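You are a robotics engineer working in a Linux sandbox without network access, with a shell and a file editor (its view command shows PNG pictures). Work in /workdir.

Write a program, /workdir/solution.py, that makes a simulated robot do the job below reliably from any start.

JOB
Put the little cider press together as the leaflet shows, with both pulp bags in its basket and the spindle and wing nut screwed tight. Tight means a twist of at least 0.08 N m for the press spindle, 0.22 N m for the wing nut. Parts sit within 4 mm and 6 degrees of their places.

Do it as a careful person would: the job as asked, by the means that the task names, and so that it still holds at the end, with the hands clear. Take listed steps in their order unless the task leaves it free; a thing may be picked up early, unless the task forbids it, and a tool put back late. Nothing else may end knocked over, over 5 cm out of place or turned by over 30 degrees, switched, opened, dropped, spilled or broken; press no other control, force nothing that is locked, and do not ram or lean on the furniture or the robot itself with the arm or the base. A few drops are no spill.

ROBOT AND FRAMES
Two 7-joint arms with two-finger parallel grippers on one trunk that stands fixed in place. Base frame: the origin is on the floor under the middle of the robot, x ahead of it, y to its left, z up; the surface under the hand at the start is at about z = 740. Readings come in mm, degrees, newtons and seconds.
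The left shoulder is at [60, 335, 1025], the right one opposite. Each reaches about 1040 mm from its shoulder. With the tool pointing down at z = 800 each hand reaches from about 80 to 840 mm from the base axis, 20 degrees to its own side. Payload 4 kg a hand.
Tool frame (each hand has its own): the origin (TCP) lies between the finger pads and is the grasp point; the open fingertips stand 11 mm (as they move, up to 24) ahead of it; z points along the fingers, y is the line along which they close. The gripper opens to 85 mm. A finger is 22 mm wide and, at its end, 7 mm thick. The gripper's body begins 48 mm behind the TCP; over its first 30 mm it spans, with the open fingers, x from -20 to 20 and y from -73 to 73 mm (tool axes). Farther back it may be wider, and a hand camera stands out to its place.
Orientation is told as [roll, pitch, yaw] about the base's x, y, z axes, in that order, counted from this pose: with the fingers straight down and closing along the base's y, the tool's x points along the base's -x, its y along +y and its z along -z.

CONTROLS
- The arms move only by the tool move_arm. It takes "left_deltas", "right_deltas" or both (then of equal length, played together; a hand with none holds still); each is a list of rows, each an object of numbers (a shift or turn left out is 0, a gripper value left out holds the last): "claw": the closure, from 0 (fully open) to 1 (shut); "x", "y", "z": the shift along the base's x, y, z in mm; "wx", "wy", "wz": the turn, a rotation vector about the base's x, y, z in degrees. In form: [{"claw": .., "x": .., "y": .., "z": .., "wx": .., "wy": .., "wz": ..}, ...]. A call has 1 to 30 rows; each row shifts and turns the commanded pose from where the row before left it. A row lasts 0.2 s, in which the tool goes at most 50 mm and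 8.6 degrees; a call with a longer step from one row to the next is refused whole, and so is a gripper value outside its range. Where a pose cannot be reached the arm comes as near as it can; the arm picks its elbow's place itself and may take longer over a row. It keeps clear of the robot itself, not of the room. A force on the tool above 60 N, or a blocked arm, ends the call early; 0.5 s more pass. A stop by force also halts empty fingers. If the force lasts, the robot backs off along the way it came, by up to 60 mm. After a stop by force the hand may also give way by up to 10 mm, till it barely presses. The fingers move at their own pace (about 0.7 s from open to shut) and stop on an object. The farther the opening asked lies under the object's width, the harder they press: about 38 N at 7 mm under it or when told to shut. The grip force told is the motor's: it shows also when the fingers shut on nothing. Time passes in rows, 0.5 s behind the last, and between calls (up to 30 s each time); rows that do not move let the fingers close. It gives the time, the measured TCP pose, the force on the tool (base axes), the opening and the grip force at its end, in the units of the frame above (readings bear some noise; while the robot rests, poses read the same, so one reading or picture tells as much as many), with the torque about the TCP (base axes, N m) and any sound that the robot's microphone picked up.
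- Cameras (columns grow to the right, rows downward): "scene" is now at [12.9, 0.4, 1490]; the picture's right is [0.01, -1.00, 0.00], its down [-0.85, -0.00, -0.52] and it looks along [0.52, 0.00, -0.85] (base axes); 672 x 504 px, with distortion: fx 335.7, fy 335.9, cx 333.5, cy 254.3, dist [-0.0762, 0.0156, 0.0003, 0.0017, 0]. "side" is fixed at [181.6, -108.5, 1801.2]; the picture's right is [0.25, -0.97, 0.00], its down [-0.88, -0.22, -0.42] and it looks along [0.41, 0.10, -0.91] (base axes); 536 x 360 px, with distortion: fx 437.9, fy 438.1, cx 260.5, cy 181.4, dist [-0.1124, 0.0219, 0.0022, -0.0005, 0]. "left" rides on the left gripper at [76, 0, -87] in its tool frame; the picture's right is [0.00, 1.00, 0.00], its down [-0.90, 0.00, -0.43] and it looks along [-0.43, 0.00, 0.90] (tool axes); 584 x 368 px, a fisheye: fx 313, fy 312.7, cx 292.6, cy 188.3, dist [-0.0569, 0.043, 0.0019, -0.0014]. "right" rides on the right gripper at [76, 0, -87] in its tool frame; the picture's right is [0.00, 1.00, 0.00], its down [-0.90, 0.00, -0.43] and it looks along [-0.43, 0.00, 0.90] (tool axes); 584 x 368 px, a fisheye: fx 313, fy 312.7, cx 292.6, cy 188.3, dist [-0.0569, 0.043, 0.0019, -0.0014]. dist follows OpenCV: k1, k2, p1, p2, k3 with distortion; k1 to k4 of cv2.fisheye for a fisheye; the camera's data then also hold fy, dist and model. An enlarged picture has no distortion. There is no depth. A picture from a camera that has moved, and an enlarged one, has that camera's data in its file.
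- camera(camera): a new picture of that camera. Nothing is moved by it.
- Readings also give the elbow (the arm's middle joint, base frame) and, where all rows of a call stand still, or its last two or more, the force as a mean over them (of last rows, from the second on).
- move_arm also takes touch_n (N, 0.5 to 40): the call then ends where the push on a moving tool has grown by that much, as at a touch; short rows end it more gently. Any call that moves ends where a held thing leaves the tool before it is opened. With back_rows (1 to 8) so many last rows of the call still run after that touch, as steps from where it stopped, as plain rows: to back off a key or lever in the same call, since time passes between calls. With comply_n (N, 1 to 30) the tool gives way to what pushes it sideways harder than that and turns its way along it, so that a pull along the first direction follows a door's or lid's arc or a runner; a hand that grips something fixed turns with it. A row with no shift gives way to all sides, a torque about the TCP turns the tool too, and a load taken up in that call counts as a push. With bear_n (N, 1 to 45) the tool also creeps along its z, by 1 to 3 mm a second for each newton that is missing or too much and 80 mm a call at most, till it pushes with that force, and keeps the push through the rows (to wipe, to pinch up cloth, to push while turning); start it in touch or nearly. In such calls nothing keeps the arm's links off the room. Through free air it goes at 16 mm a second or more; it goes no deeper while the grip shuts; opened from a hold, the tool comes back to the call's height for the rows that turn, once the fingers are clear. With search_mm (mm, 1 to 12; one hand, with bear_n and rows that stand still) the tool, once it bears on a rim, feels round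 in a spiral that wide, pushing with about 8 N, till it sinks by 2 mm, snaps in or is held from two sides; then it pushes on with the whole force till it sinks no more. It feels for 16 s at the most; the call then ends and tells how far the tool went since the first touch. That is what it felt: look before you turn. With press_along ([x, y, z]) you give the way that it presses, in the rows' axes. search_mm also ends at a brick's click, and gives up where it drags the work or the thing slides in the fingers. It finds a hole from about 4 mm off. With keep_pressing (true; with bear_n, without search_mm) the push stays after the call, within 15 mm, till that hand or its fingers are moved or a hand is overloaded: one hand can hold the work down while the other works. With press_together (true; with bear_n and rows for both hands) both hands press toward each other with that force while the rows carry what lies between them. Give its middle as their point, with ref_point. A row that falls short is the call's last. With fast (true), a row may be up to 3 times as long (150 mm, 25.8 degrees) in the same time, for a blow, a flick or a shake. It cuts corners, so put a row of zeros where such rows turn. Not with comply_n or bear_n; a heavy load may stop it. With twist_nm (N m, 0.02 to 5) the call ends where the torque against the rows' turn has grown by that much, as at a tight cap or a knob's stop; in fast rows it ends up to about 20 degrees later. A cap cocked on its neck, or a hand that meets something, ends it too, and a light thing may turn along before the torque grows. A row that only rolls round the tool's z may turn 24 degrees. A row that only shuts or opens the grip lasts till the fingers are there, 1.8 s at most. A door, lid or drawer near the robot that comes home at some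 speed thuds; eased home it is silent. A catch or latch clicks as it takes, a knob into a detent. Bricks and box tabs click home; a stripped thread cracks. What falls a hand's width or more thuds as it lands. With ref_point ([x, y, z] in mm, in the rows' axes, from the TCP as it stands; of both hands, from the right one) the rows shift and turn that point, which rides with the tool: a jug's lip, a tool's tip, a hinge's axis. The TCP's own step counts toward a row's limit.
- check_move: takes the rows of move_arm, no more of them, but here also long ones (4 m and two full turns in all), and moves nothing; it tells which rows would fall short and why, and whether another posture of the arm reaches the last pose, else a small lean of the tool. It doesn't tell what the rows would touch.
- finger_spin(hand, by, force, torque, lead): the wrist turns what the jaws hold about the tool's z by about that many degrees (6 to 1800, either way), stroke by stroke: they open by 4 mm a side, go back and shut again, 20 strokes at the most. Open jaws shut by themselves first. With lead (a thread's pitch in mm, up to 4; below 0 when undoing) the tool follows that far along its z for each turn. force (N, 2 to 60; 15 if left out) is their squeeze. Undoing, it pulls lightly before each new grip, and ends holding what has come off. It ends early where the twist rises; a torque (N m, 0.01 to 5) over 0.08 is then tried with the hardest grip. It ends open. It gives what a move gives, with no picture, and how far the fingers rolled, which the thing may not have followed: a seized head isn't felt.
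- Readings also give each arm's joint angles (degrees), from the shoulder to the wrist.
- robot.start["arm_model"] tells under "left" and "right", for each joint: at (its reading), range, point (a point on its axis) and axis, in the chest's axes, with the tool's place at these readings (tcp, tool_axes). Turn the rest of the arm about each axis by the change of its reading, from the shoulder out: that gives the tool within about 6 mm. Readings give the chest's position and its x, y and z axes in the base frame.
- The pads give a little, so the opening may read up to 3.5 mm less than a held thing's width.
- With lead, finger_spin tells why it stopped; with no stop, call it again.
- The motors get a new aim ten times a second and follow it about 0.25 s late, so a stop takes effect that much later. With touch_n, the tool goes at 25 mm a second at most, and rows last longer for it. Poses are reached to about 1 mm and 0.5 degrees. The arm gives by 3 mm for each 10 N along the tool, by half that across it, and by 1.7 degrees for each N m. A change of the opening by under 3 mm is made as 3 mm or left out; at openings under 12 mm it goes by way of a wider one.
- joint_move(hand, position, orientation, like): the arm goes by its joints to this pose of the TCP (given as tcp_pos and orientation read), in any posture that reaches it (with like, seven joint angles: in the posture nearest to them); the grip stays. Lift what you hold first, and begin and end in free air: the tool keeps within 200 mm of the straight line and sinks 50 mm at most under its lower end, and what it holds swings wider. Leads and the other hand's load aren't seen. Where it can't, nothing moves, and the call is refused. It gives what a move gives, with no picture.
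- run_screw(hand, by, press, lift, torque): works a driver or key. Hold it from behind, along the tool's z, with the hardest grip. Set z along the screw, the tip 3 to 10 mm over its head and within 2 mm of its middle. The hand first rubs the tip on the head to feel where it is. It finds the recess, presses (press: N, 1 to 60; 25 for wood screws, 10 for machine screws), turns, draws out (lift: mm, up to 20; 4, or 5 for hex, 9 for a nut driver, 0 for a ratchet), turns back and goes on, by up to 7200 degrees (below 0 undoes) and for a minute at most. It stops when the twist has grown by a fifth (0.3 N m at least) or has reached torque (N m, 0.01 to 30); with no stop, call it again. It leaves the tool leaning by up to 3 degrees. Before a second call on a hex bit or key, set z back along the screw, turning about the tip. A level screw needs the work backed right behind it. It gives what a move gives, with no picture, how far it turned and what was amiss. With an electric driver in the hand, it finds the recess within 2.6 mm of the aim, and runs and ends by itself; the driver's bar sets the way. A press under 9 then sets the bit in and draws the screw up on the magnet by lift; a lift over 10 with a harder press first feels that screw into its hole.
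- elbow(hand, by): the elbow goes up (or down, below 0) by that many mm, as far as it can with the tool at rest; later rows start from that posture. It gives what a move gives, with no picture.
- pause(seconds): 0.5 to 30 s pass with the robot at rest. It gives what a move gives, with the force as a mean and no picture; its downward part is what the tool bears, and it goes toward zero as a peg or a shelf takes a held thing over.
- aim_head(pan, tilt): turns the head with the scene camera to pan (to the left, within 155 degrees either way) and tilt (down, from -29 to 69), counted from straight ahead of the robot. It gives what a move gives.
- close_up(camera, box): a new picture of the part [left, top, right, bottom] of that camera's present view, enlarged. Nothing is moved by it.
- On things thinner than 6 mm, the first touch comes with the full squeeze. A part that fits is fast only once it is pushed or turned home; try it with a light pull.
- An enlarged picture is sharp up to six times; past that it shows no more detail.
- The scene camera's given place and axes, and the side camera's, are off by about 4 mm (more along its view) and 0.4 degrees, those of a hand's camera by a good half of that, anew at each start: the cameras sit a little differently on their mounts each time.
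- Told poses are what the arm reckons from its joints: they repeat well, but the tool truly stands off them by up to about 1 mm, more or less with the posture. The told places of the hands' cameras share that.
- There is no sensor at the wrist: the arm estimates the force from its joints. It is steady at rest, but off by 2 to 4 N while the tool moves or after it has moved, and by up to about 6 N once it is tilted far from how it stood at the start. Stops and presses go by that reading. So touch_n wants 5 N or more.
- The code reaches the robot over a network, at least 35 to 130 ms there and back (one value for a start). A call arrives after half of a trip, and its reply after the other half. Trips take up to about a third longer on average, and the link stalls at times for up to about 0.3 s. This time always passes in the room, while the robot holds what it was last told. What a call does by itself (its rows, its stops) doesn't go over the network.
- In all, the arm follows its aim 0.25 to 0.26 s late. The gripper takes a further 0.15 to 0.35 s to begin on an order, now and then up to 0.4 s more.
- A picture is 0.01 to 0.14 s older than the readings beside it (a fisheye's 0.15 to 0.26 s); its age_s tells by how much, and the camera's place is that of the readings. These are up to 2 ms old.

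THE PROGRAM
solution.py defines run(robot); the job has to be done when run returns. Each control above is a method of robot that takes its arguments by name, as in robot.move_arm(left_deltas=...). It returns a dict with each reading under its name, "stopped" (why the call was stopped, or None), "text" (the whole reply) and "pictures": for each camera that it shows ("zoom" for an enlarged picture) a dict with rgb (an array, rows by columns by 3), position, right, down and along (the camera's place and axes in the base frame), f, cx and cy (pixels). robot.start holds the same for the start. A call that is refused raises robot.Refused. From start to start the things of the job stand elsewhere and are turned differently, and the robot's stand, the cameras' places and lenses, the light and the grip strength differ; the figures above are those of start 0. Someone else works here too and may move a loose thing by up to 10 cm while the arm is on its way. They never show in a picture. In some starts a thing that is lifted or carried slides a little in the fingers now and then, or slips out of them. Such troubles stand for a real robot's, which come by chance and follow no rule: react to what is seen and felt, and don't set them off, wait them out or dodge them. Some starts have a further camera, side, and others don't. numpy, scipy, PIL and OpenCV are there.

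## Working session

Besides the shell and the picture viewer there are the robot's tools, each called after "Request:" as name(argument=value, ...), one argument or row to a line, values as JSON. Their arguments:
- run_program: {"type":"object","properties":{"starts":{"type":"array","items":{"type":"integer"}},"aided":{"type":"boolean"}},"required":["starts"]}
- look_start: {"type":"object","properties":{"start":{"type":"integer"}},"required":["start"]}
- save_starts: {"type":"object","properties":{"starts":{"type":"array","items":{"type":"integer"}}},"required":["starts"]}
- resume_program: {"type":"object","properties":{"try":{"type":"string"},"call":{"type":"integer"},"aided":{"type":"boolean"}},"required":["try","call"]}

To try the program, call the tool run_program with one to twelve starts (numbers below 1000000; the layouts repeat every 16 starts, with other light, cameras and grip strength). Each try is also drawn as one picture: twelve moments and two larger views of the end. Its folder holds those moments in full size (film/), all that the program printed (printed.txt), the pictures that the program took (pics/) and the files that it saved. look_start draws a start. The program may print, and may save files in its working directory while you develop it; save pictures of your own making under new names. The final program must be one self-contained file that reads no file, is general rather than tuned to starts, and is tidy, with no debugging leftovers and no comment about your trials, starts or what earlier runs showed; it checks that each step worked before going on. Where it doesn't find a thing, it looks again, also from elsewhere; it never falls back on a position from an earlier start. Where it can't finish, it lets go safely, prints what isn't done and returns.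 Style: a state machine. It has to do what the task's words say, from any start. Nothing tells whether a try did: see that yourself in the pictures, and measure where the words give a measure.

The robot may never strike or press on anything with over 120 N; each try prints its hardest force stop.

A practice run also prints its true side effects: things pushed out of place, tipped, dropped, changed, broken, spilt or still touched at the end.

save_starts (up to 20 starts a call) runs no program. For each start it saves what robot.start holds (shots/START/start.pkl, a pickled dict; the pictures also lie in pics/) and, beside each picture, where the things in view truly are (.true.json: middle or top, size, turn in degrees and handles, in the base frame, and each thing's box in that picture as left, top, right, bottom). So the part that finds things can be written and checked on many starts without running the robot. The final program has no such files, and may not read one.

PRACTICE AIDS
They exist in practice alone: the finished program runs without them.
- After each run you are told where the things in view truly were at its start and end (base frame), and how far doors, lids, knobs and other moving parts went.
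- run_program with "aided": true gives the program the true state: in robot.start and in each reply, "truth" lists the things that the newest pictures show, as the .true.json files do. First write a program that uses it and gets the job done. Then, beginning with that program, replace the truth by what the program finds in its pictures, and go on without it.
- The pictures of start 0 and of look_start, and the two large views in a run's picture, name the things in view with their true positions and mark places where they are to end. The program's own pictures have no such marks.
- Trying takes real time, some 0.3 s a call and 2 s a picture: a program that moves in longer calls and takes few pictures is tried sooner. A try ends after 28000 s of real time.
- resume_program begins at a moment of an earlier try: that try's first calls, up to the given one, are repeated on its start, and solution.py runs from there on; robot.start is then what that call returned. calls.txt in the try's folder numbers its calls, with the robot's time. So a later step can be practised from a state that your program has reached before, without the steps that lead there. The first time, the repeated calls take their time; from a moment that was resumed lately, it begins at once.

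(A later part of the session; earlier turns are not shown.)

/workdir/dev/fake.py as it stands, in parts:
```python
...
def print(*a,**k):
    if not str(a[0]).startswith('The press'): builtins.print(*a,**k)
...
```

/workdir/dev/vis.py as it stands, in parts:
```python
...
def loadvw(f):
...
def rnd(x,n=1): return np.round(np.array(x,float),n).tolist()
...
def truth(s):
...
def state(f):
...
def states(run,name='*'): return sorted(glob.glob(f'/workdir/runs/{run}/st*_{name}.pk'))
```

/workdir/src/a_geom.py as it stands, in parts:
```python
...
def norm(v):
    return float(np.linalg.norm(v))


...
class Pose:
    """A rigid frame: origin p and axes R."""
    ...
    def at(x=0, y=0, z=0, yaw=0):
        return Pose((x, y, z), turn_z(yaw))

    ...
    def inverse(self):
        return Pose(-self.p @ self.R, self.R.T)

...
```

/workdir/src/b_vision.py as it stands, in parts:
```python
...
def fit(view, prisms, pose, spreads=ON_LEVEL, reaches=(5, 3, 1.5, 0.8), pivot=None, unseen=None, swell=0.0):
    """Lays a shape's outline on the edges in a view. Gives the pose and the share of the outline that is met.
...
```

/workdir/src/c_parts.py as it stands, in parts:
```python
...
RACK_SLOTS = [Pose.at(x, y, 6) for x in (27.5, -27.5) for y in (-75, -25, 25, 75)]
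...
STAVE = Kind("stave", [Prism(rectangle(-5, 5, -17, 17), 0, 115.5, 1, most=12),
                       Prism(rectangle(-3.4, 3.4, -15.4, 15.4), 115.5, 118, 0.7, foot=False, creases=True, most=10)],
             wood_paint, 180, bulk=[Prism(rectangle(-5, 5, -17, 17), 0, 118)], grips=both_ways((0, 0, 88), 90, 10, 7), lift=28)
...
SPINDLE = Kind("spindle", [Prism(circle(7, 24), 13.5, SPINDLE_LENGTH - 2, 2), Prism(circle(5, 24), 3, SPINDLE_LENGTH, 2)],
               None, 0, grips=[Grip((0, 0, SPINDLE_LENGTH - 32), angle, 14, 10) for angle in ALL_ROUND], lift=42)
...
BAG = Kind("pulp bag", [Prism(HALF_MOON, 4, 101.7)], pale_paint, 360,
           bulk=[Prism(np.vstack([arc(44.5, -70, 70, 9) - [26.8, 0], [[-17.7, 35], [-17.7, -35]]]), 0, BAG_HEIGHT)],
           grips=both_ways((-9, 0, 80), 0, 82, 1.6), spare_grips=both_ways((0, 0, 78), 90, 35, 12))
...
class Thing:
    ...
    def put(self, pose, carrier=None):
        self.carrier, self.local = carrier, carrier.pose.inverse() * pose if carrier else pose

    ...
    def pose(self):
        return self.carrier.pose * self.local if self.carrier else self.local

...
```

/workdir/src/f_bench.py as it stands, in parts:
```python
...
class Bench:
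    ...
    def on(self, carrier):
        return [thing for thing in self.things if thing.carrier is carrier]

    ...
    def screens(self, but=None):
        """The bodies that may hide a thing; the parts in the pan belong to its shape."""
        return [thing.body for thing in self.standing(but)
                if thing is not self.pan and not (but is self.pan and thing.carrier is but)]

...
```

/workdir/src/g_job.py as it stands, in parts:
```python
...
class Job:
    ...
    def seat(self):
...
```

View /tmp/a.png

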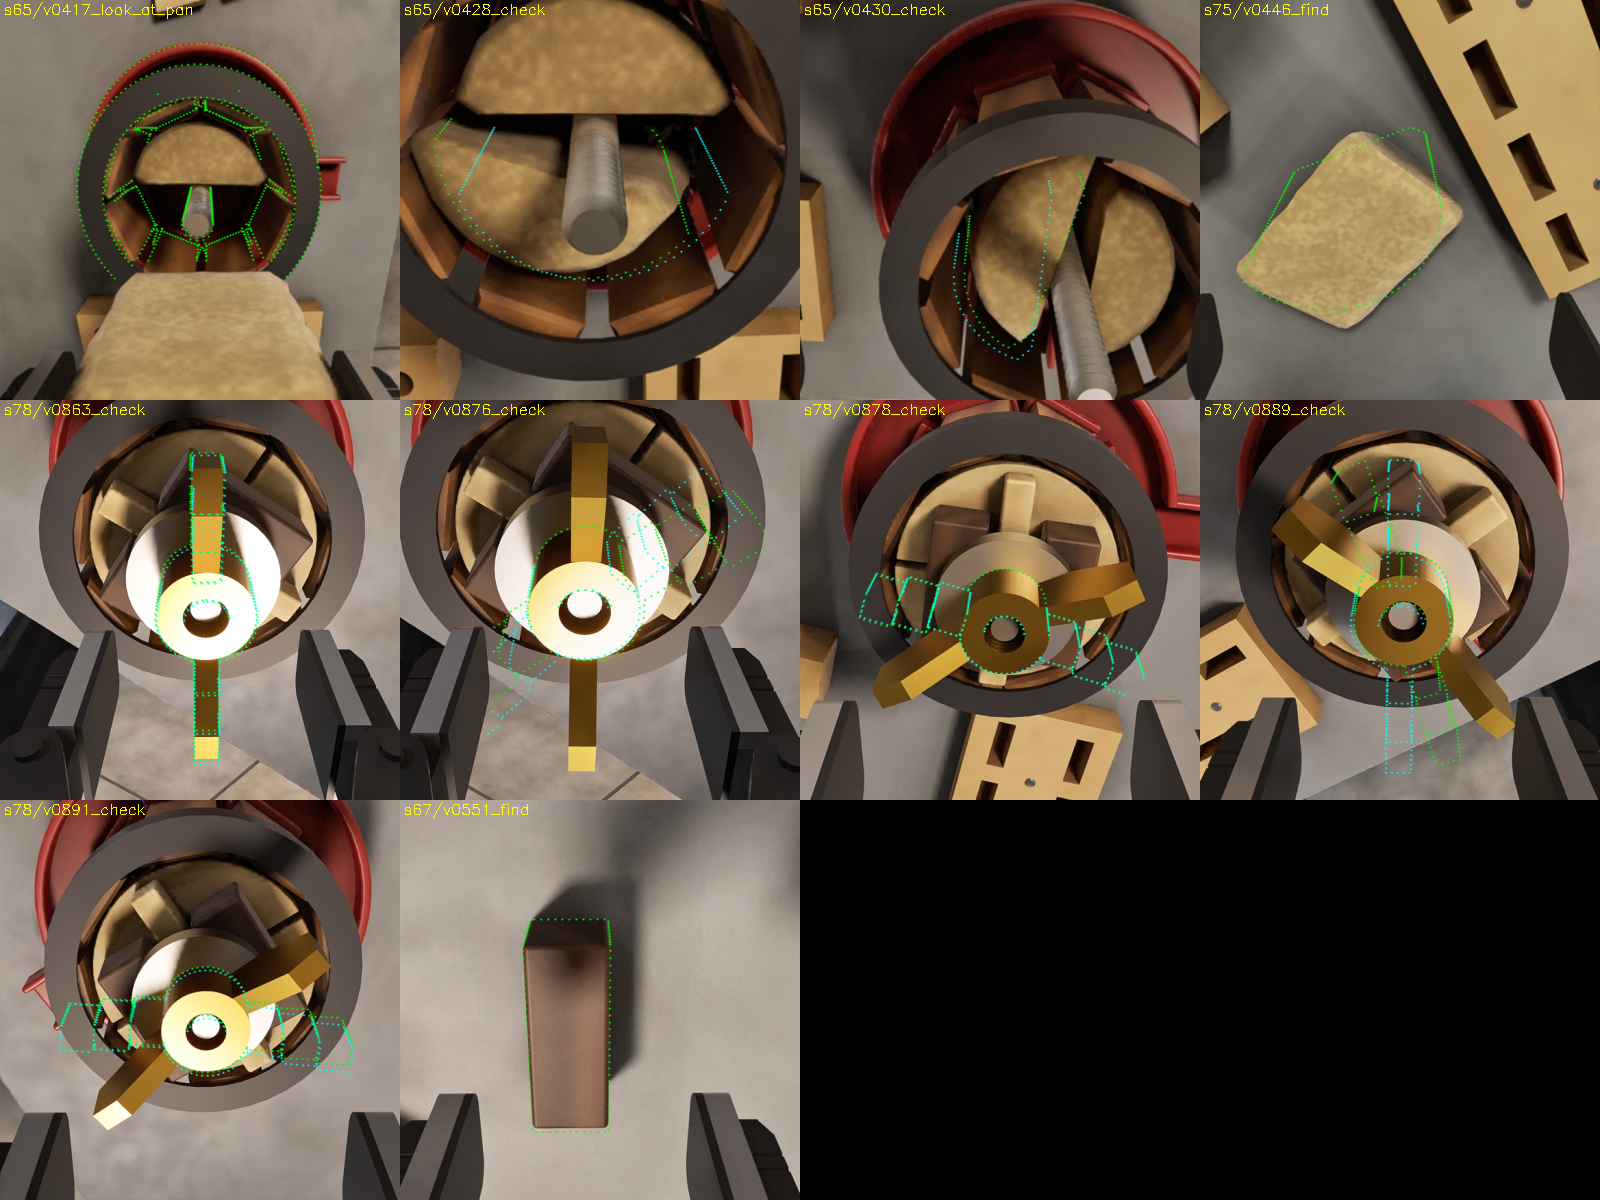

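```bash
cd /workdir; R=runs/034_start; p(){ echo "== $1"; grep -B$3 -A$4 -m1 "$2" runs/034_start$1/log.txt | cut -c1-200; }; p 67 "did not get" 5 7; p 72 "met something" 5 7; p 72 "did not get" 4 6; p 77 "met something" 4 6; p 73 "no bare" 9 6; p 68 "not to be made" 3 5; echo; grep -h "left the fingers" -B1 runs/0{26,29,30,31,34}_start*/log.txt | grep -E "stop|Trouble" | sed -E 's/.*(stopped in row [0-9]+).* (z[0-9.]+).*/\1 \2/; s/Trouble while the robot (\w+).*: the (.*) has.*/   \1 \2/' | paste - - | sort | uniq -c; python3 - <<'E'
import re,glob
for f in sorted(glob.glob('/workdir/runs/0[23][469]_start*/log.txt')):
    k=None; o=[]
    for l in open(f):
        m=re.search(r'PICK (.*) (left|right)',l)
        if m: k=m[1]
        m=re.search(r'load \[(.*?)\]',l)
        if m and abs(eval(m[1])[2])>3.5: o.append('%s %.0f'%(k,eval(m[1])[2]))
        if 'left the fingers' in l: o.append(k+' OUT')
    if o: print(f[14:25],o)
E
```

```text
== 67
      #538 seated board [-0.1, -0.1, 2.1] [0.4, -0.0, -0.2] q0.97 TRUE-est [0.4, -0.7, -0.2] yaw -0 tilt 0/0.0
#538 t1032 r1615 SURVEY 
      survey pan 1.64, block 1.73, block 1.63, ng nut 1.54, washer 1.26
#547 t1037 r1630 PICK block right (698.8 -287.4 739.7 yaw 67.4 tilt 0.0)
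      #551 find block 1.79 (693.4 -288.5 739.7 yaw 67.7 tilt 0.0)
Trouble while the robot takes the part: the fingers did not get the block.
#555 t1053 r1645 RECOVER 
#556 t1055 r1647 SURVEY 
      survey pan 1.63, block 1.76, block 1.73, ng nut 1.61, washer 1.26
#566 t1062 r1662 FIND_PAN 
      #568 pan (498.3 90.5 739.7 yaw 165.2 tilt 0.0) q0.77
#568 t1068 r1671 PICK block right (700.0 -342.7 739.7 yaw 63.9 tilt 0.0)
      #572 find block 1.75 (695.6 -343.7 739.7 yaw 67.0 tilt 0.0)
== 72
      #390 load [-0.5, 0.0, 1.9] [0.1, 0.1, -0.7] q(0.77, 0.82, 14) TRUE-est [-2.0, -0.0, 2.0] yaw -1 tilt 1/0.6
      #392 stop[r] stopped in row 6 (right hand): the force on the to F[-1.5, -0.4, -2.0] T[0.14, -0.15, 0.12] z840.2 
#394 t804 r1295 PICK pulp bag left (460.0 -60.0 739.4 yaw -120.0 tilt 0.0)
      #398 find pulp bag 1.66 (459.9 -60.6 739.4 yaw -119.6 tilt 0.0)
      #405 stop[l] stopped in row 11 (left hand): the force on the to F[-1.8, -0.6, 0.7] T[0.03, -0.12, -0.02] z843.2 
Trouble while the robot takes the part: the fingers met something beside the pulp bag.
#405 t825 r1314 RECOVER 
#406 t827 r1316 SURVEY 
      survey pan 1.64, lp bag 1.73, board 1.87, board 1.75, block 1.61, block 1.45, ng nut 1.52, washer 1.36
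#416 t835 r1334 FIND_PAN 
      #418 pan (588.3 105.3 739.4 yaw -14.9 tilt 0.0) q0.73
#418 t844 r1346 PICK pulp bag left (460.3 -59.5 739.4 yaw -121.2 tilt 0.0)
      #420 find pulp bag 1.57 (459.1 -59.7 739.4 yaw -120.3 tilt 0.0)
== 72
#446 t890 r1412 SURVEY 
      survey pan 1.63, board 1.84, board 1.75, block 1.63, block 1.45, ng nut 1.53, washer 1.36
#455 t897 r1428 PICK board left (474.9 -143.7 739.4 yaw -90.1 tilt 0.0)
      #459 find board 1.86 (470.8 -144.7 739.4 yaw -89.3 tilt 0.0)
Trouble while the robot takes the part: the fingers did not get the board.
#466 t918 r1449 RECOVER 
#467 t920 r1451 SURVEY 
      survey pan 1.63, board 1.85, board 1.84, block 1.63, block 1.41, ng nut 1.54, washer 1.36
#477 t928 r1469 FIND_PAN 
      #479 pan (588.0 105.2 739.4 yaw -15.0 tilt 0.0) q0.73
#479 t936 r1479 PICK board right (473.3 -231.2 739.4 yaw -86.0 tilt 0.0)
== 77
      #388 stop[r] stopped in row 5 (right hand): the force on the to F[0.5, 0.6, -1.0] T[-0.13, 0.12, 0.02] z847.7 
#390 t793 r1292 PICK pulp bag left (440.0 -220.0 740.5 yaw 150.0 tilt 0.0)
      #394 find pulp bag 1.58 (440.4 -222.3 740.5 yaw 151.1 tilt 0.0)
      #401 stop[l] stopped in row 12 (left hand): the force on the to F[2.1, 0.6, 0.9] T[0.02, 0.03, -0.08] z844.8 
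Trouble while the robot takes the part: the fingers met something beside the pulp bag.
#401 t813 r1310 RECOVER 
#402 t815 r1311 SURVEY 
      survey pan 1.61, lp bag 1.82, board 1.88, board 1.77, block 1.64, block 1.55, ng nut 1.50, washer 1.17
#412 t823 r1327 FIND_PAN 
      #414 pan (580.7 43.2 740.5 yaw -88.9 tilt 0.0) q0.76
#414 t832 r1339 PICK pulp bag left (441.1 -221.2 740.5 yaw 152.2 tilt 0.0)
== 73
#519 t1014 r1585 FIND_PAN 
      #521 pan (623.8 74.6 739.1 yaw -12.7 tilt 0.0) q0.65
#521 t1021 r1594 PICK board right (424.2 -349.1 739.1 yaw -85.3 tilt 0.0)
      #525 find board 1.75 (420.1 -347.3 739.1 yaw -85.2 tilt 0.0)
#530 t1044 r1618 SET_DOWN 
      #536 load [1.4, -0.0, 9.2] [0.1, 4.7, -0.1] q(0.66, 0.77, 50) TRUE-est [2.0, -1.0, -3.0] yaw -0 tilt 14/4.7
      #538 stop[r] stopped in row 3 (right hand): the force on the to F[-0.2, 1.4, -1.4] T[-0.12, -0.12, 0.03] z791.0 
      #545 load [-0.5, 0.0, -0.6] [-0.0, -0.3, 0.0] q(0.78, 0.78, 14) TRUE-est [0.0, 3.0, -3.0] yaw 0 tilt 6/0.3
      #547 stop[r] stopped in row 4 (right hand): the force on the to F[0.9, 1.4, -1.3] T[0.08, 0.12, -0.01] z787.8 
Trouble while the robot sets the part down within the builder's reach: there is no bare table where the board was to go.
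#549 t1078 r1675 RECOVER 
#550 t1080 r1677 SURVEY 
      survey pan 1.57, board 1.77, block 1.76, block 1.59, ng nut 1.38, washer 1.33
#560 t1089 r1693 FIND_PAN 
      #562 pan (623.6 74.5 739.1 yaw -12.7 tilt 0.0) q0.67
#562 t1096 r1703 PICK board right (424.7 -344.9 739.1 yaw -85.7 tilt 0.0)
== 68
#99 t185 r270 SEAT 
      #106 load [-1.8, 0.2, 1.2] [-0.0, 0.1, 0.3] q(0.89, 0.89, 14) TRUE-est [-1.0, -1.0, 2.0] yaw 0 tilt 0/0.3
      #107 look_at_pan [0.1, -0.0, 0.0] [0.0, 0.0, 0.1] q0.41
Trouble while the robot puts the part into its seat: the pan is not to be made out where it was.
#107 t199 r296 RECOVER 
#108 t201 r299 SURVEY 
      survey pan 1.54, rack 1.83, lp bag 1.75, lp bag 1.72, holder 1.63, hoop 1.79, board 1.75, board 1.73, block 1.56, block 1.56, ng nut 1.42, washer 1.28
#119 t214 r331 FIND_PAN 
      #121 pan (519.0 113.2 740.0 yaw -175.5 tilt 0.0) q0.71

      1 stopped in row 10 z904.7	   sets wing nut
      1 stopped in row 4 z833.0	   sets block
      1 stopped in row 4 z998.8	   puts stave
      1 stopped in row 5 z897.2	   sets washer
      1 stopped in row 5 z903.9	   sets block
      1 stopped in row 5 z909.7	   puts hoop
      1 stopped in row 6 z1027.6	   puts stave
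      1 stopped in row 7 z1007.3	   puts pulp bag
      1 stopped in row 7 z946.8	   puts hoop
      1 stopped in row 7 z952.0	   puts washer
      1 stopped in row 8 z903.3	   sets block
026_start33 ['stave 8', 'stave 14']
026_start39 ['stave -6']
026_start45 ['stave -4', 'stave 16']
029_start50 ['pulp bag -4', 'pulp bag -4', 'pulp bag 12', 'pulp bag -5', 'pulp bag -4']
029_start51 ['stave 6', 'block OUT']
029_start53 ['stave 14', 'stave 4']
029_start55 ['hoop OUT', 'spindle 20', 'washer OUT']
029_start59 ['pulp bag 13']
034_start64 ['stave 4', 'stave OUT', 'stave 13']
034_start68 ['stave 7', 'block OUT', 'washer OUT', 'wing nut OUT']
034_start72 ['stave 4', 'stave 13', 'board 18', 'block OUT', 'washer 7']
034_start73 ['spindle 9', 'board 9']
034_start75 ['hoop OUT', 'pulp bag OUT']
034_start77 ['stave 6', 'stave 4', 'pulp bag 7']
034_start78 ['block 6']
034_start79 ['stave 4', 'stave OUT', 'stave 5']
```

```bash
cd /workdir; cat > /tmp/s1.py <<'E'
exec(open('/workdir/dev/vis.py').read())
import re,os
for d in sorted(glob.glob('runs/03[34]_start*')):
    n=int(d.split('start')[1]); L=open(d+'/log.txt').read().split('\n'); tp=[p for k,p in truth(n) if k=='pan'][0]; done=[]
    for f in states(d[5:],'CHECK'):
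        j=state(f)
        if j.plan.part.kind is not BAG: continue
        c=int(os.path.basename(f)[2:6]); key=tuple(j.plan.seat.pose.p)
        if key in done: continue
        done.append(key)
        i=[k for k,l in enumerate(L) if l.startswith('#%d '%c) and 'CHECK' in l][0]
        m=re.search(r'TRUE-est (\[.*?\]) yaw (\S+) tilt (\d+)',L[i+1]); e=np.array(eval(m[1]))
        ld=[l for l in L[i-8:i] if ' load ' in l][-1]; le=np.array(eval(re.search(r'TRUE-est (\[.*?\])',ld)[1])); lr=re.search(r'load (\[.*?\] \[.*?\])',ld)[1]
        place=j.bench.pan.pose*j.plan.goal; pe=place.R.T@(j.bench.pan.pose.p-tp.p); sg=1 if j.plan.grip.yaw==0 else -1
        a=j.plan.arm; held=(place*Pose.at(z=42.5)).inverse()*Pose()
        print(d[5:],'g%4d'%(sg*1),'act-aim',rnd(e[:2]),'aim-true',rnd(pe[:2]),'act-true',rnd(e[:2]+pe[:2]),'yaw',m[2],'t',m[3],'loaderr',rnd((place.R.T@le)[:2]),lr,'placeyaw %.0f'%place.yaw)
E
timeout 300 python3 /tmp/s1.py
```

```text
033_start16 g  -1 act-aim [-2.8, 2.6] aim-true [0.8, -0.3] act-true [-2.0, 2.3] yaw -0 t 0 loaderr [-1.0, 0.1] [-0.3, -0.0, -0.1] [0.3, -0.2, -0.0] placeyaw 8
033_start19 g  -1 act-aim [-1.7, -1.0] aim-true [-0.3, 1.0] act-true [-2.0, 0.0] yaw -0 t 0 loaderr [-1.0, -0.3] [0.2, -0.2, 1.9] [0.2, -0.7, -0.0] placeyaw -15
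033_start19 g   1 act-aim [-2.5, 0.8] aim-true [0.3, -1.0] act-true [-2.2, -0.2] yaw 1 t 0 loaderr [1.0, 0.3] [1.6, 0.2, -2.2] [-0.1, -0.7, -0.4] placeyaw 165
033_start23 g   1 act-aim [-1.9, -1.2] aim-true [-29.0, -4.7] act-true [-30.9, -5.9] yaw 1 t 0 loaderr [2.0, -0.0] [0.7, -0.0, -2.2] [-0.3, -0.8, 0.1] placeyaw 1
033_start23 g   1 act-aim [-0.9, -1.0] aim-true [28.8, 4.8] act-true [27.9, 3.8] yaw -0 t 0 loaderr [2.0, -1.0] [0.8, 0.4, -0.3] [-0.4, -0.6, -0.1] placeyaw -179
033_start27 g  -1 act-aim [-1.7, -3.7] aim-true [-0.1, 0.9] act-true [-1.8, -2.8] yaw -2 t 0 loaderr [1.4, -1.7] [-1.0, -0.2, 0.0] [0.2, 0.3, -0.3] placeyaw -66
033_start27 g   1 act-aim [-2.6, 1.9] aim-true [0.1, -0.9] act-true [-2.5, 1.0] yaw 1 t 0 loaderr [1.3, 0.5] [-0.3, -0.0, -0.1] [0.2, -0.7, 0.0] placeyaw 114
033_start33 g  -1 act-aim [-2.3, 0.3] aim-true [-0.1, 0.5] act-true [-2.4, 0.8] yaw 1 t 0 loaderr [0.0, 0.0] [-0.9, 0.0, -0.5] [0.1, 0.1, 0.1] placeyaw -92
033_start33 g   1 act-aim [-1.6, 0.2] aim-true [0.1, -0.5] act-true [-1.5, -0.3] yaw -0 t 0 loaderr [2.0, 1.1] [0.3, -0.1, 0.4] [-0.0, -1.0, 0.2] placeyaw 88
033_start36 g  -1 act-aim [-1.3, -0.9] aim-true [-0.7, -0.3] act-true [-2.0, -1.2] yaw -1 t 0 loaderr [1.0, -0.1] [-0.6, -0.1, -0.6] [0.2, 0.1, 0.3] placeyaw 5
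033_start36 g  -1 act-aim [-3.4, 1.7] aim-true [0.7, 0.3] act-true [-2.7, 2.0] yaw -1 t 0 loaderr [-0.9, 1.1] [-0.7, 0.3, -0.0] [0.3, 0.3, -0.3] placeyaw -175
034_start65 g  -1 act-aim [-1.7, -0.7] aim-true [-0.8, 1.5] act-true [-2.5, 0.8] yaw -0 t 0 loaderr [0.0, 0.0] [-0.2, 0.4, -0.6] [0.1, -0.2, -0.3] placeyaw -92
034_start65 g   1 act-aim [-4.0, -7.8] aim-true [0.8, -1.5] act-true [-3.2, -9.3] yaw -13 t 15 loaderr [1.0, 1.0] [-0.3, -0.2, 0.0] [0.2, -0.0, -0.4] placeyaw 88
034_start67 g  -1 act-aim [-1.6, 0.8] aim-true [-0.7, 0.2] act-true [-2.3, 1.0] yaw -1 t 0 loaderr [1.0, 0.3] [-0.7, -0.2, -0.6] [-0.0, 0.1, 0.7] placeyaw -15
034_start67 g   1 act-aim [-2.7, -1.0] aim-true [0.7, -0.2] act-true [-2.0, -1.2] yaw -0 t 0 loaderr [0.0, 0.0] [0.3, 0.2, 0.1] [0.0, -0.8, -0.2] placeyaw 165
034_start68 g  -1 act-aim [-2.4, -0.3] aim-true [0.5, 0.3] act-true [-1.9, 0.0] yaw 3 t 0 loaderr [-3.1, -0.8] [0.4, 0.2, -0.2] [0.2, 0.3, -0.2] placeyaw 4
034_start68 g  -1 act-aim [-2.5, 3.3] aim-true [-0.1, -0.2] act-true [-2.6, 3.1] yaw 3 t 0 loaderr [0.1, 1.0] [-0.6, 0.3, -0.4] [0.1, -0.1, -0.2] placeyaw -176
034_start70 g  -1 act-aim [-2.0, 1.7] aim-true [0.1, -0.9] act-true [-1.9, 0.8] yaw 1 t 0 loaderr [0.0, 0.0] [-0.5, 0.1, -1.1] [-0.0, -0.2, -0.3] placeyaw -85
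034_start70 g   1 act-aim [-2.8, -0.9] aim-true [-0.1, 0.9] act-true [-2.9, 0.0] yaw 2 t 0 loaderr [1.0, -0.1] [-0.2, -0.6, 0.1] [0.0, 0.1, -0.8] placeyaw 95
034_start72 g  -1 act-aim [-3.0, -1.1] aim-true [0.6, 1.0] act-true [-2.4, -0.1] yaw 0 t 0 loaderr [-1.9, -0.5] [-0.1, 0.1, -0.5] [-0.1, -0.7, -0.0] placeyaw -15
034_start72 g   1 act-aim [-2.2, 0.8] aim-true [-0.6, -1.0] act-true [-2.8, -0.2] yaw -2 t 0 loaderr [1.7, 1.5] [1.0, 0.0, -1.8] [-0.0, -0.6, -0.4] placeyaw 165
034_start73 g  -1 act-aim [-1.7, -0.5] aim-true [-1.1, -0.0] act-true [-2.8, -0.5] yaw 0 t 0 loaderr [2.0, 0.4] [-0.9, -0.2, -0.6] [-0.0, 0.1, -0.1] placeyaw -12
034_start73 g   1 act-aim [-2.2, -3.8] aim-true [1.1, 0.0] act-true [-1.1, -3.8] yaw -4 t 0 loaderr [0.0, 0.0] [0.4, -0.4, -2.1] [0.2, -0.1, 0.4] placeyaw 168
034_start75 g  -1 act-aim [-2.5, 1.4] aim-true [0.2, -0.7] act-true [-2.3, 0.7] yaw -1 t 0 loaderr [0.0, 0.0] [-0.8, -0.1, -0.5] [0.1, -0.1, -0.2] placeyaw -65
034_start76 g   1 act-aim [-1.0, 0.6] aim-true [-0.9, -0.0] act-true [-1.9, 0.6] yaw 0 t 0 loaderr [2.2, -0.3] [1.5, -0.2, -1.2] [0.1, -0.7, -0.5] placeyaw -109
034_start76 g  -1 act-aim [-2.7, 0.9] aim-true [0.9, 0.0] act-true [-1.8, 0.9] yaw -1 t 0 loaderr [-1.3, 0.6] [-0.3, -0.2, -0.5] [-0.0, -0.2, 0.3] placeyaw 71
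034_start77 g   1 act-aim [-2.2, 1.2] aim-true [0.4, 0.3] act-true [-1.8, 1.5] yaw -2 t 0 loaderr [-0.0, -1.0] [-0.4, 0.3, 0.6] [0.2, -0.7, 0.0] placeyaw -89
034_start77 g   1 act-aim [-1.8, 0.9] aim-true [-0.4, -0.3] act-true [-2.2, 0.6] yaw 1 t 0 loaderr [1.0, 1.0] [-0.2, -0.4, 0.3] [0.2, 0.0, -0.1] placeyaw 91
034_start78 g  -1 act-aim [-1.8, 0.3] aim-true [-0.4, 0.6] act-true [-2.2, 0.9] yaw -0 t 0 loaderr [1.0, -0.1] [-0.2, 0.1, -0.9] [-0.0, -0.0, 0.1] placeyaw -83
034_start78 g   1 act-aim [-2.3, 3.4] aim-true [0.4, -0.6] act-true [-1.9, 2.8] yaw 5 t 0 loaderr [-0.9, 1.1] [0.3, -0.3, 0.3] [0.2, -0.2, 0.0] placeyaw 97
```

```bash
cd /workdir; cat > /tmp/s2.py <<'E'
exec(open('/workdir/dev/vis.py').read())
import re,os
full=[];empty=[]
for d in sorted(glob.glob('runs/034_start*'))[:8]:
    for f in states(d[5:],'PICK'):
        j=state(f); part=j.plan.part; b=j.bench
        if part.kind not in (STAVE,SPINDLE): continue
        c=int(os.path.basename(f)[2:6]); vs=[v for v in sorted(glob.glob(d+'/v*_find.vw')) if c<int(os.path.basename(v)[1:5])<c+8]
        if not vs: continue
        v,bod=loadvw(vs[0]); part.carrier.put(bod[0][1]); s0=list(v.screens)
        v.screens=s0+b.screens(part); full.append((part.kind.name[:2],round(fit(v,part.kind.shape,part.pose,(.7,.7,0,.7,.7,0),(4,2,1))[1],2)))
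        if part.kind is STAVE:
            for sl in RACK_SLOTS:
                if all(norm(sl.p-t.local.p)>5 for t in b.on(part.carrier)) and norm(sl.p-part.local.p)<60:
                    v.screens=s0+b.screens(); empty.append(round(fit(v,STAVE.shape,part.carrier.pose*sl,(.7,.7,0,.7,.7,0),(4,2,1))[1],2))
print(sorted(full)); print(sorted(empty))
E
timeout 400 python3 /tmp/s2.py | tr -d "'(" | sed 's/),//g'; grep -h "sight" runs/0{29,34}*/log.txt | grep -o "q[0-9.]*" | sort | tr '\n' ' '; echo; for s in 67 68 70 72 73 76 77; do grep -E "twist T|torque grew" runs/034_start$s/log.txt | tail -5 | sed -E 's/ +#([0-9]+) twist T\[.*, (.*)\] z(.*)/\1:\2@\3/; s/.*in row ([0-9]+).*/stop\1/' | tr '\n' ' '; echo; done; grep -h "twist T" runs/034*/log.txt | sed -E 's/.*, (.*)\].*/\1/' | sort -n | uniq -c | tr -s ' \n' ' '; echo; grep -h "seated pulp" runs/034_start{68,73,78}/log.txt
```

```text
[sp, 0.99 sp, 1.0 sp, 1.0 sp, 1.0 sp, 1.0 sp, 1.0 sp, 1.0 st, 0.85 st, 0.87 st, 0.89 st, 0.89 st, 0.91 st, 0.91 st, 0.91 st, 0.92 st, 0.92 st, 0.92 st, 0.92 st, 0.93 st, 0.94 st, 0.94 st, 0.94 st, 0.94 st, 0.94 st, 0.94 st, 0.94 st, 0.95 st, 0.95 st, 0.95 st, 0.95 st, 0.95 st, 0.95 st, 0.95 st, 0.95 st, 0.95 st, 0.96 st, 0.96 st, 0.96 st, 0.96 st, 0.96 st, 0.96 st, 0.96 st, 0.97 st, 0.97 st, 0.97 st, 0.97 st, 0.97 st, 0.97 st, 0.97 st, 0.98 st, 0.98 st, 0.98 st, 0.99 st, 0.99 st, 0.99 st, 0.99 st, 0.99 st, 1.0 st, 1.0 st, 1.0 st, 1.0 st, 1.0 st, 1.0 st, 1.0 st, 1.0 st, 1.0 st, 1.0 st, 1.0 st, 1.0 st, 1.0 st, 1.0)]
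[0.0, 0.0, 0.0, 0.0, 0.0, 0.0, 0.0, 0.07, 0.12, 0.13, 0.14, 0.14, 0.17, 0.17, 0.18, 0.19, 0.19, 0.2, 0.21, 0.21, 0.21, 0.21, 0.22, 0.22, 0.22, 0.23, 0.24, 0.24, 0.24, 0.25, 0.25, 0.25, 0.25, 0.26, 0.26, 0.26, 0.26, 0.26, 0.27, 0.28, 0.28, 0.29, 0.29, 0.31, 0.31, 0.33, 0.41, 0.42, 0.42, 0.43, 0.43, 0.44, 0.44, 0.44, 0.44, 0.45, 0.45, 0.45, 0.45, 0.47, 0.47, 0.47, 0.48, 0.48, 0.49, 0.49, 0.5, 0.5, 0.51, 0.51, 0.51, 0.51, 0.51, 0.51, 0.52, 0.52, 0.53, 0.53, 0.61, 0.86]
q0.91 q0.91 q0.92 q0.93 q0.93 q0.94 q0.94 q0.94 q0.94 q0.94 q0.94 q0.94 q0.95 q0.95 q0.95 q0.95 q0.95 q0.95 q0.95 q0.97 
855:0.05@955.3 866:-0.17@955.7 stop11 867:-0.01@955.7 stop3 
868:0.32@955.2 876:-0.38@951.8 stop10 877:-0.29@951.8 stop3 
795:-0.05@953.9 807:-0.48@953.7 stop11 808:-0.37@953.7 stop5 
916:-0.06@955.4 928:-0.13@954.2 stop12 929:-0.11@954.4 stop29 
891:0.07@956.1 901:-0.23@954.2 stop16 902:0.01@954.2 stop8 
765:0.06@954.5 777:0.01@951.7 stop14 778:0.1@951.7 stop6 
821:0.17@956.6 833:-0.24@956.1 stop21 834:-0.1@956.0 stop7 
 1 -0.48 1 -0.38 1 -0.37 1 -0.34 1 -0.3 2 -0.29 1 -0.28 1 -0.26 1 -0.25 1 -0.24 1 -0.23 1 -0.17 3 -0.16 1 -0.13 2 -0.11 1 -0.1 1 -0.09 1 -0.08 1 -0.07 3 -0.06 4 -0.05 3 -0.04 2 -0.03 7 -0.02 4 -0.01 2 0.0 5 0.01 1 0.02 4 0.03 3 0.04 4 0.05 5 0.06 9 0.07 7 0.08 3 0.09 5 0.1 5 0.11 3 0.14 4 0.15 1 0.17 1 0.18 2 0.19 1 0.26 1 0.3 1 0.32 1 0.48 
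      #396 seated pulp bag [-0.6, 2.7, 0.0] [0.0, 0.1, 1.5] q0.64 TRUE-est [-2.4, -0.3, 0.0] yaw 3 tilt 0/0.0
      #398 seated pulp bag [-1.6, 0.0, 0.0] [0.5, -0.1, 1.6] q0.80 TRUE-est [-2.4, -0.3, 0.0] yaw 3 tilt 0/0.0
      #446 seated pulp bag [-2.9, 1.1, -1.3] [0.3, 0.2, 2.2] q0.88 TRUE-est [-2.5, 3.3, 0.0] yaw 3 tilt 0/0.0
      #448 seated pulp bag [-2.4, 2.3, -0.2] [0.2, -0.3, 1.3] q0.90 TRUE-est [-2.5, 3.3, 0.0] yaw 3 tilt 0/0.0
      #396 seated pulp bag [-1.5, 0.4, 0.5] [-0.2, -0.1, 0.2] q0.71 TRUE-est [-1.7, -0.5, 0.9] yaw 0 tilt 0/0.0
      #398 seated pulp bag [-1.8, 0.5, 0.1] [-0.1, 0.0, -0.1] q0.77 TRUE-est [-1.7, -0.5, 0.9] yaw 0 tilt 0/0.0
      #449 seated pulp bag [-1.1, -2.7, -0.1] [0.2, 0.0, -2.3] q0.83 TRUE-est [-2.2, -3.8, 0.9] yaw -4 tilt 0/0.0
      #451 seated pulp bag [-1.2, -5.9, -0.0] [0.0, -0.3, -5.2] q0.78 TRUE-est [-2.2, -3.8, 0.9] yaw -4 tilt 0/0.0
      #464 seated pulp bag [-0.9, -2.5, 0.1] [0.3, -0.1, -2.9] q0.84 TRUE-est [-2.2, -3.8, 0.9] yaw -3 tilt 0/0.0
      #466 seated pulp bag [-0.8, -2.5, -0.1] [0.1, -0.0, -1.8] q0.73 TRUE-est [-2.2, -3.8, 0.9] yaw -3 tilt 0/0.0
      #394 seated pulp bag [-2.2, 0.7, -0.2] [-0.3, -0.1, -0.3] q0.86 TRUE-est [-1.8, 0.3, 0.5] yaw -0 tilt 0/0.0
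      #396 seated pulp bag [-1.9, 1.4, 0.5] [-0.7, -0.1, -0.2] q0.94 TRUE-est [-1.8, 0.3, 0.5] yaw -0 tilt 0/0.0
      #445 seated pulp bag [-1.8, 2.4, -0.3] [-0.0, -0.2, 2.6] q0.80 TRUE-est [-2.3, 3.4, 0.5] yaw 5 tilt 0/0.0
      #447 seated pulp bag [-2.2, 0.9, 0.1] [0.3, -0.2, 1.6] q0.76 TRUE-est [-2.3, 3.4, 0.5] yaw 5 tilt 0/0.0
```

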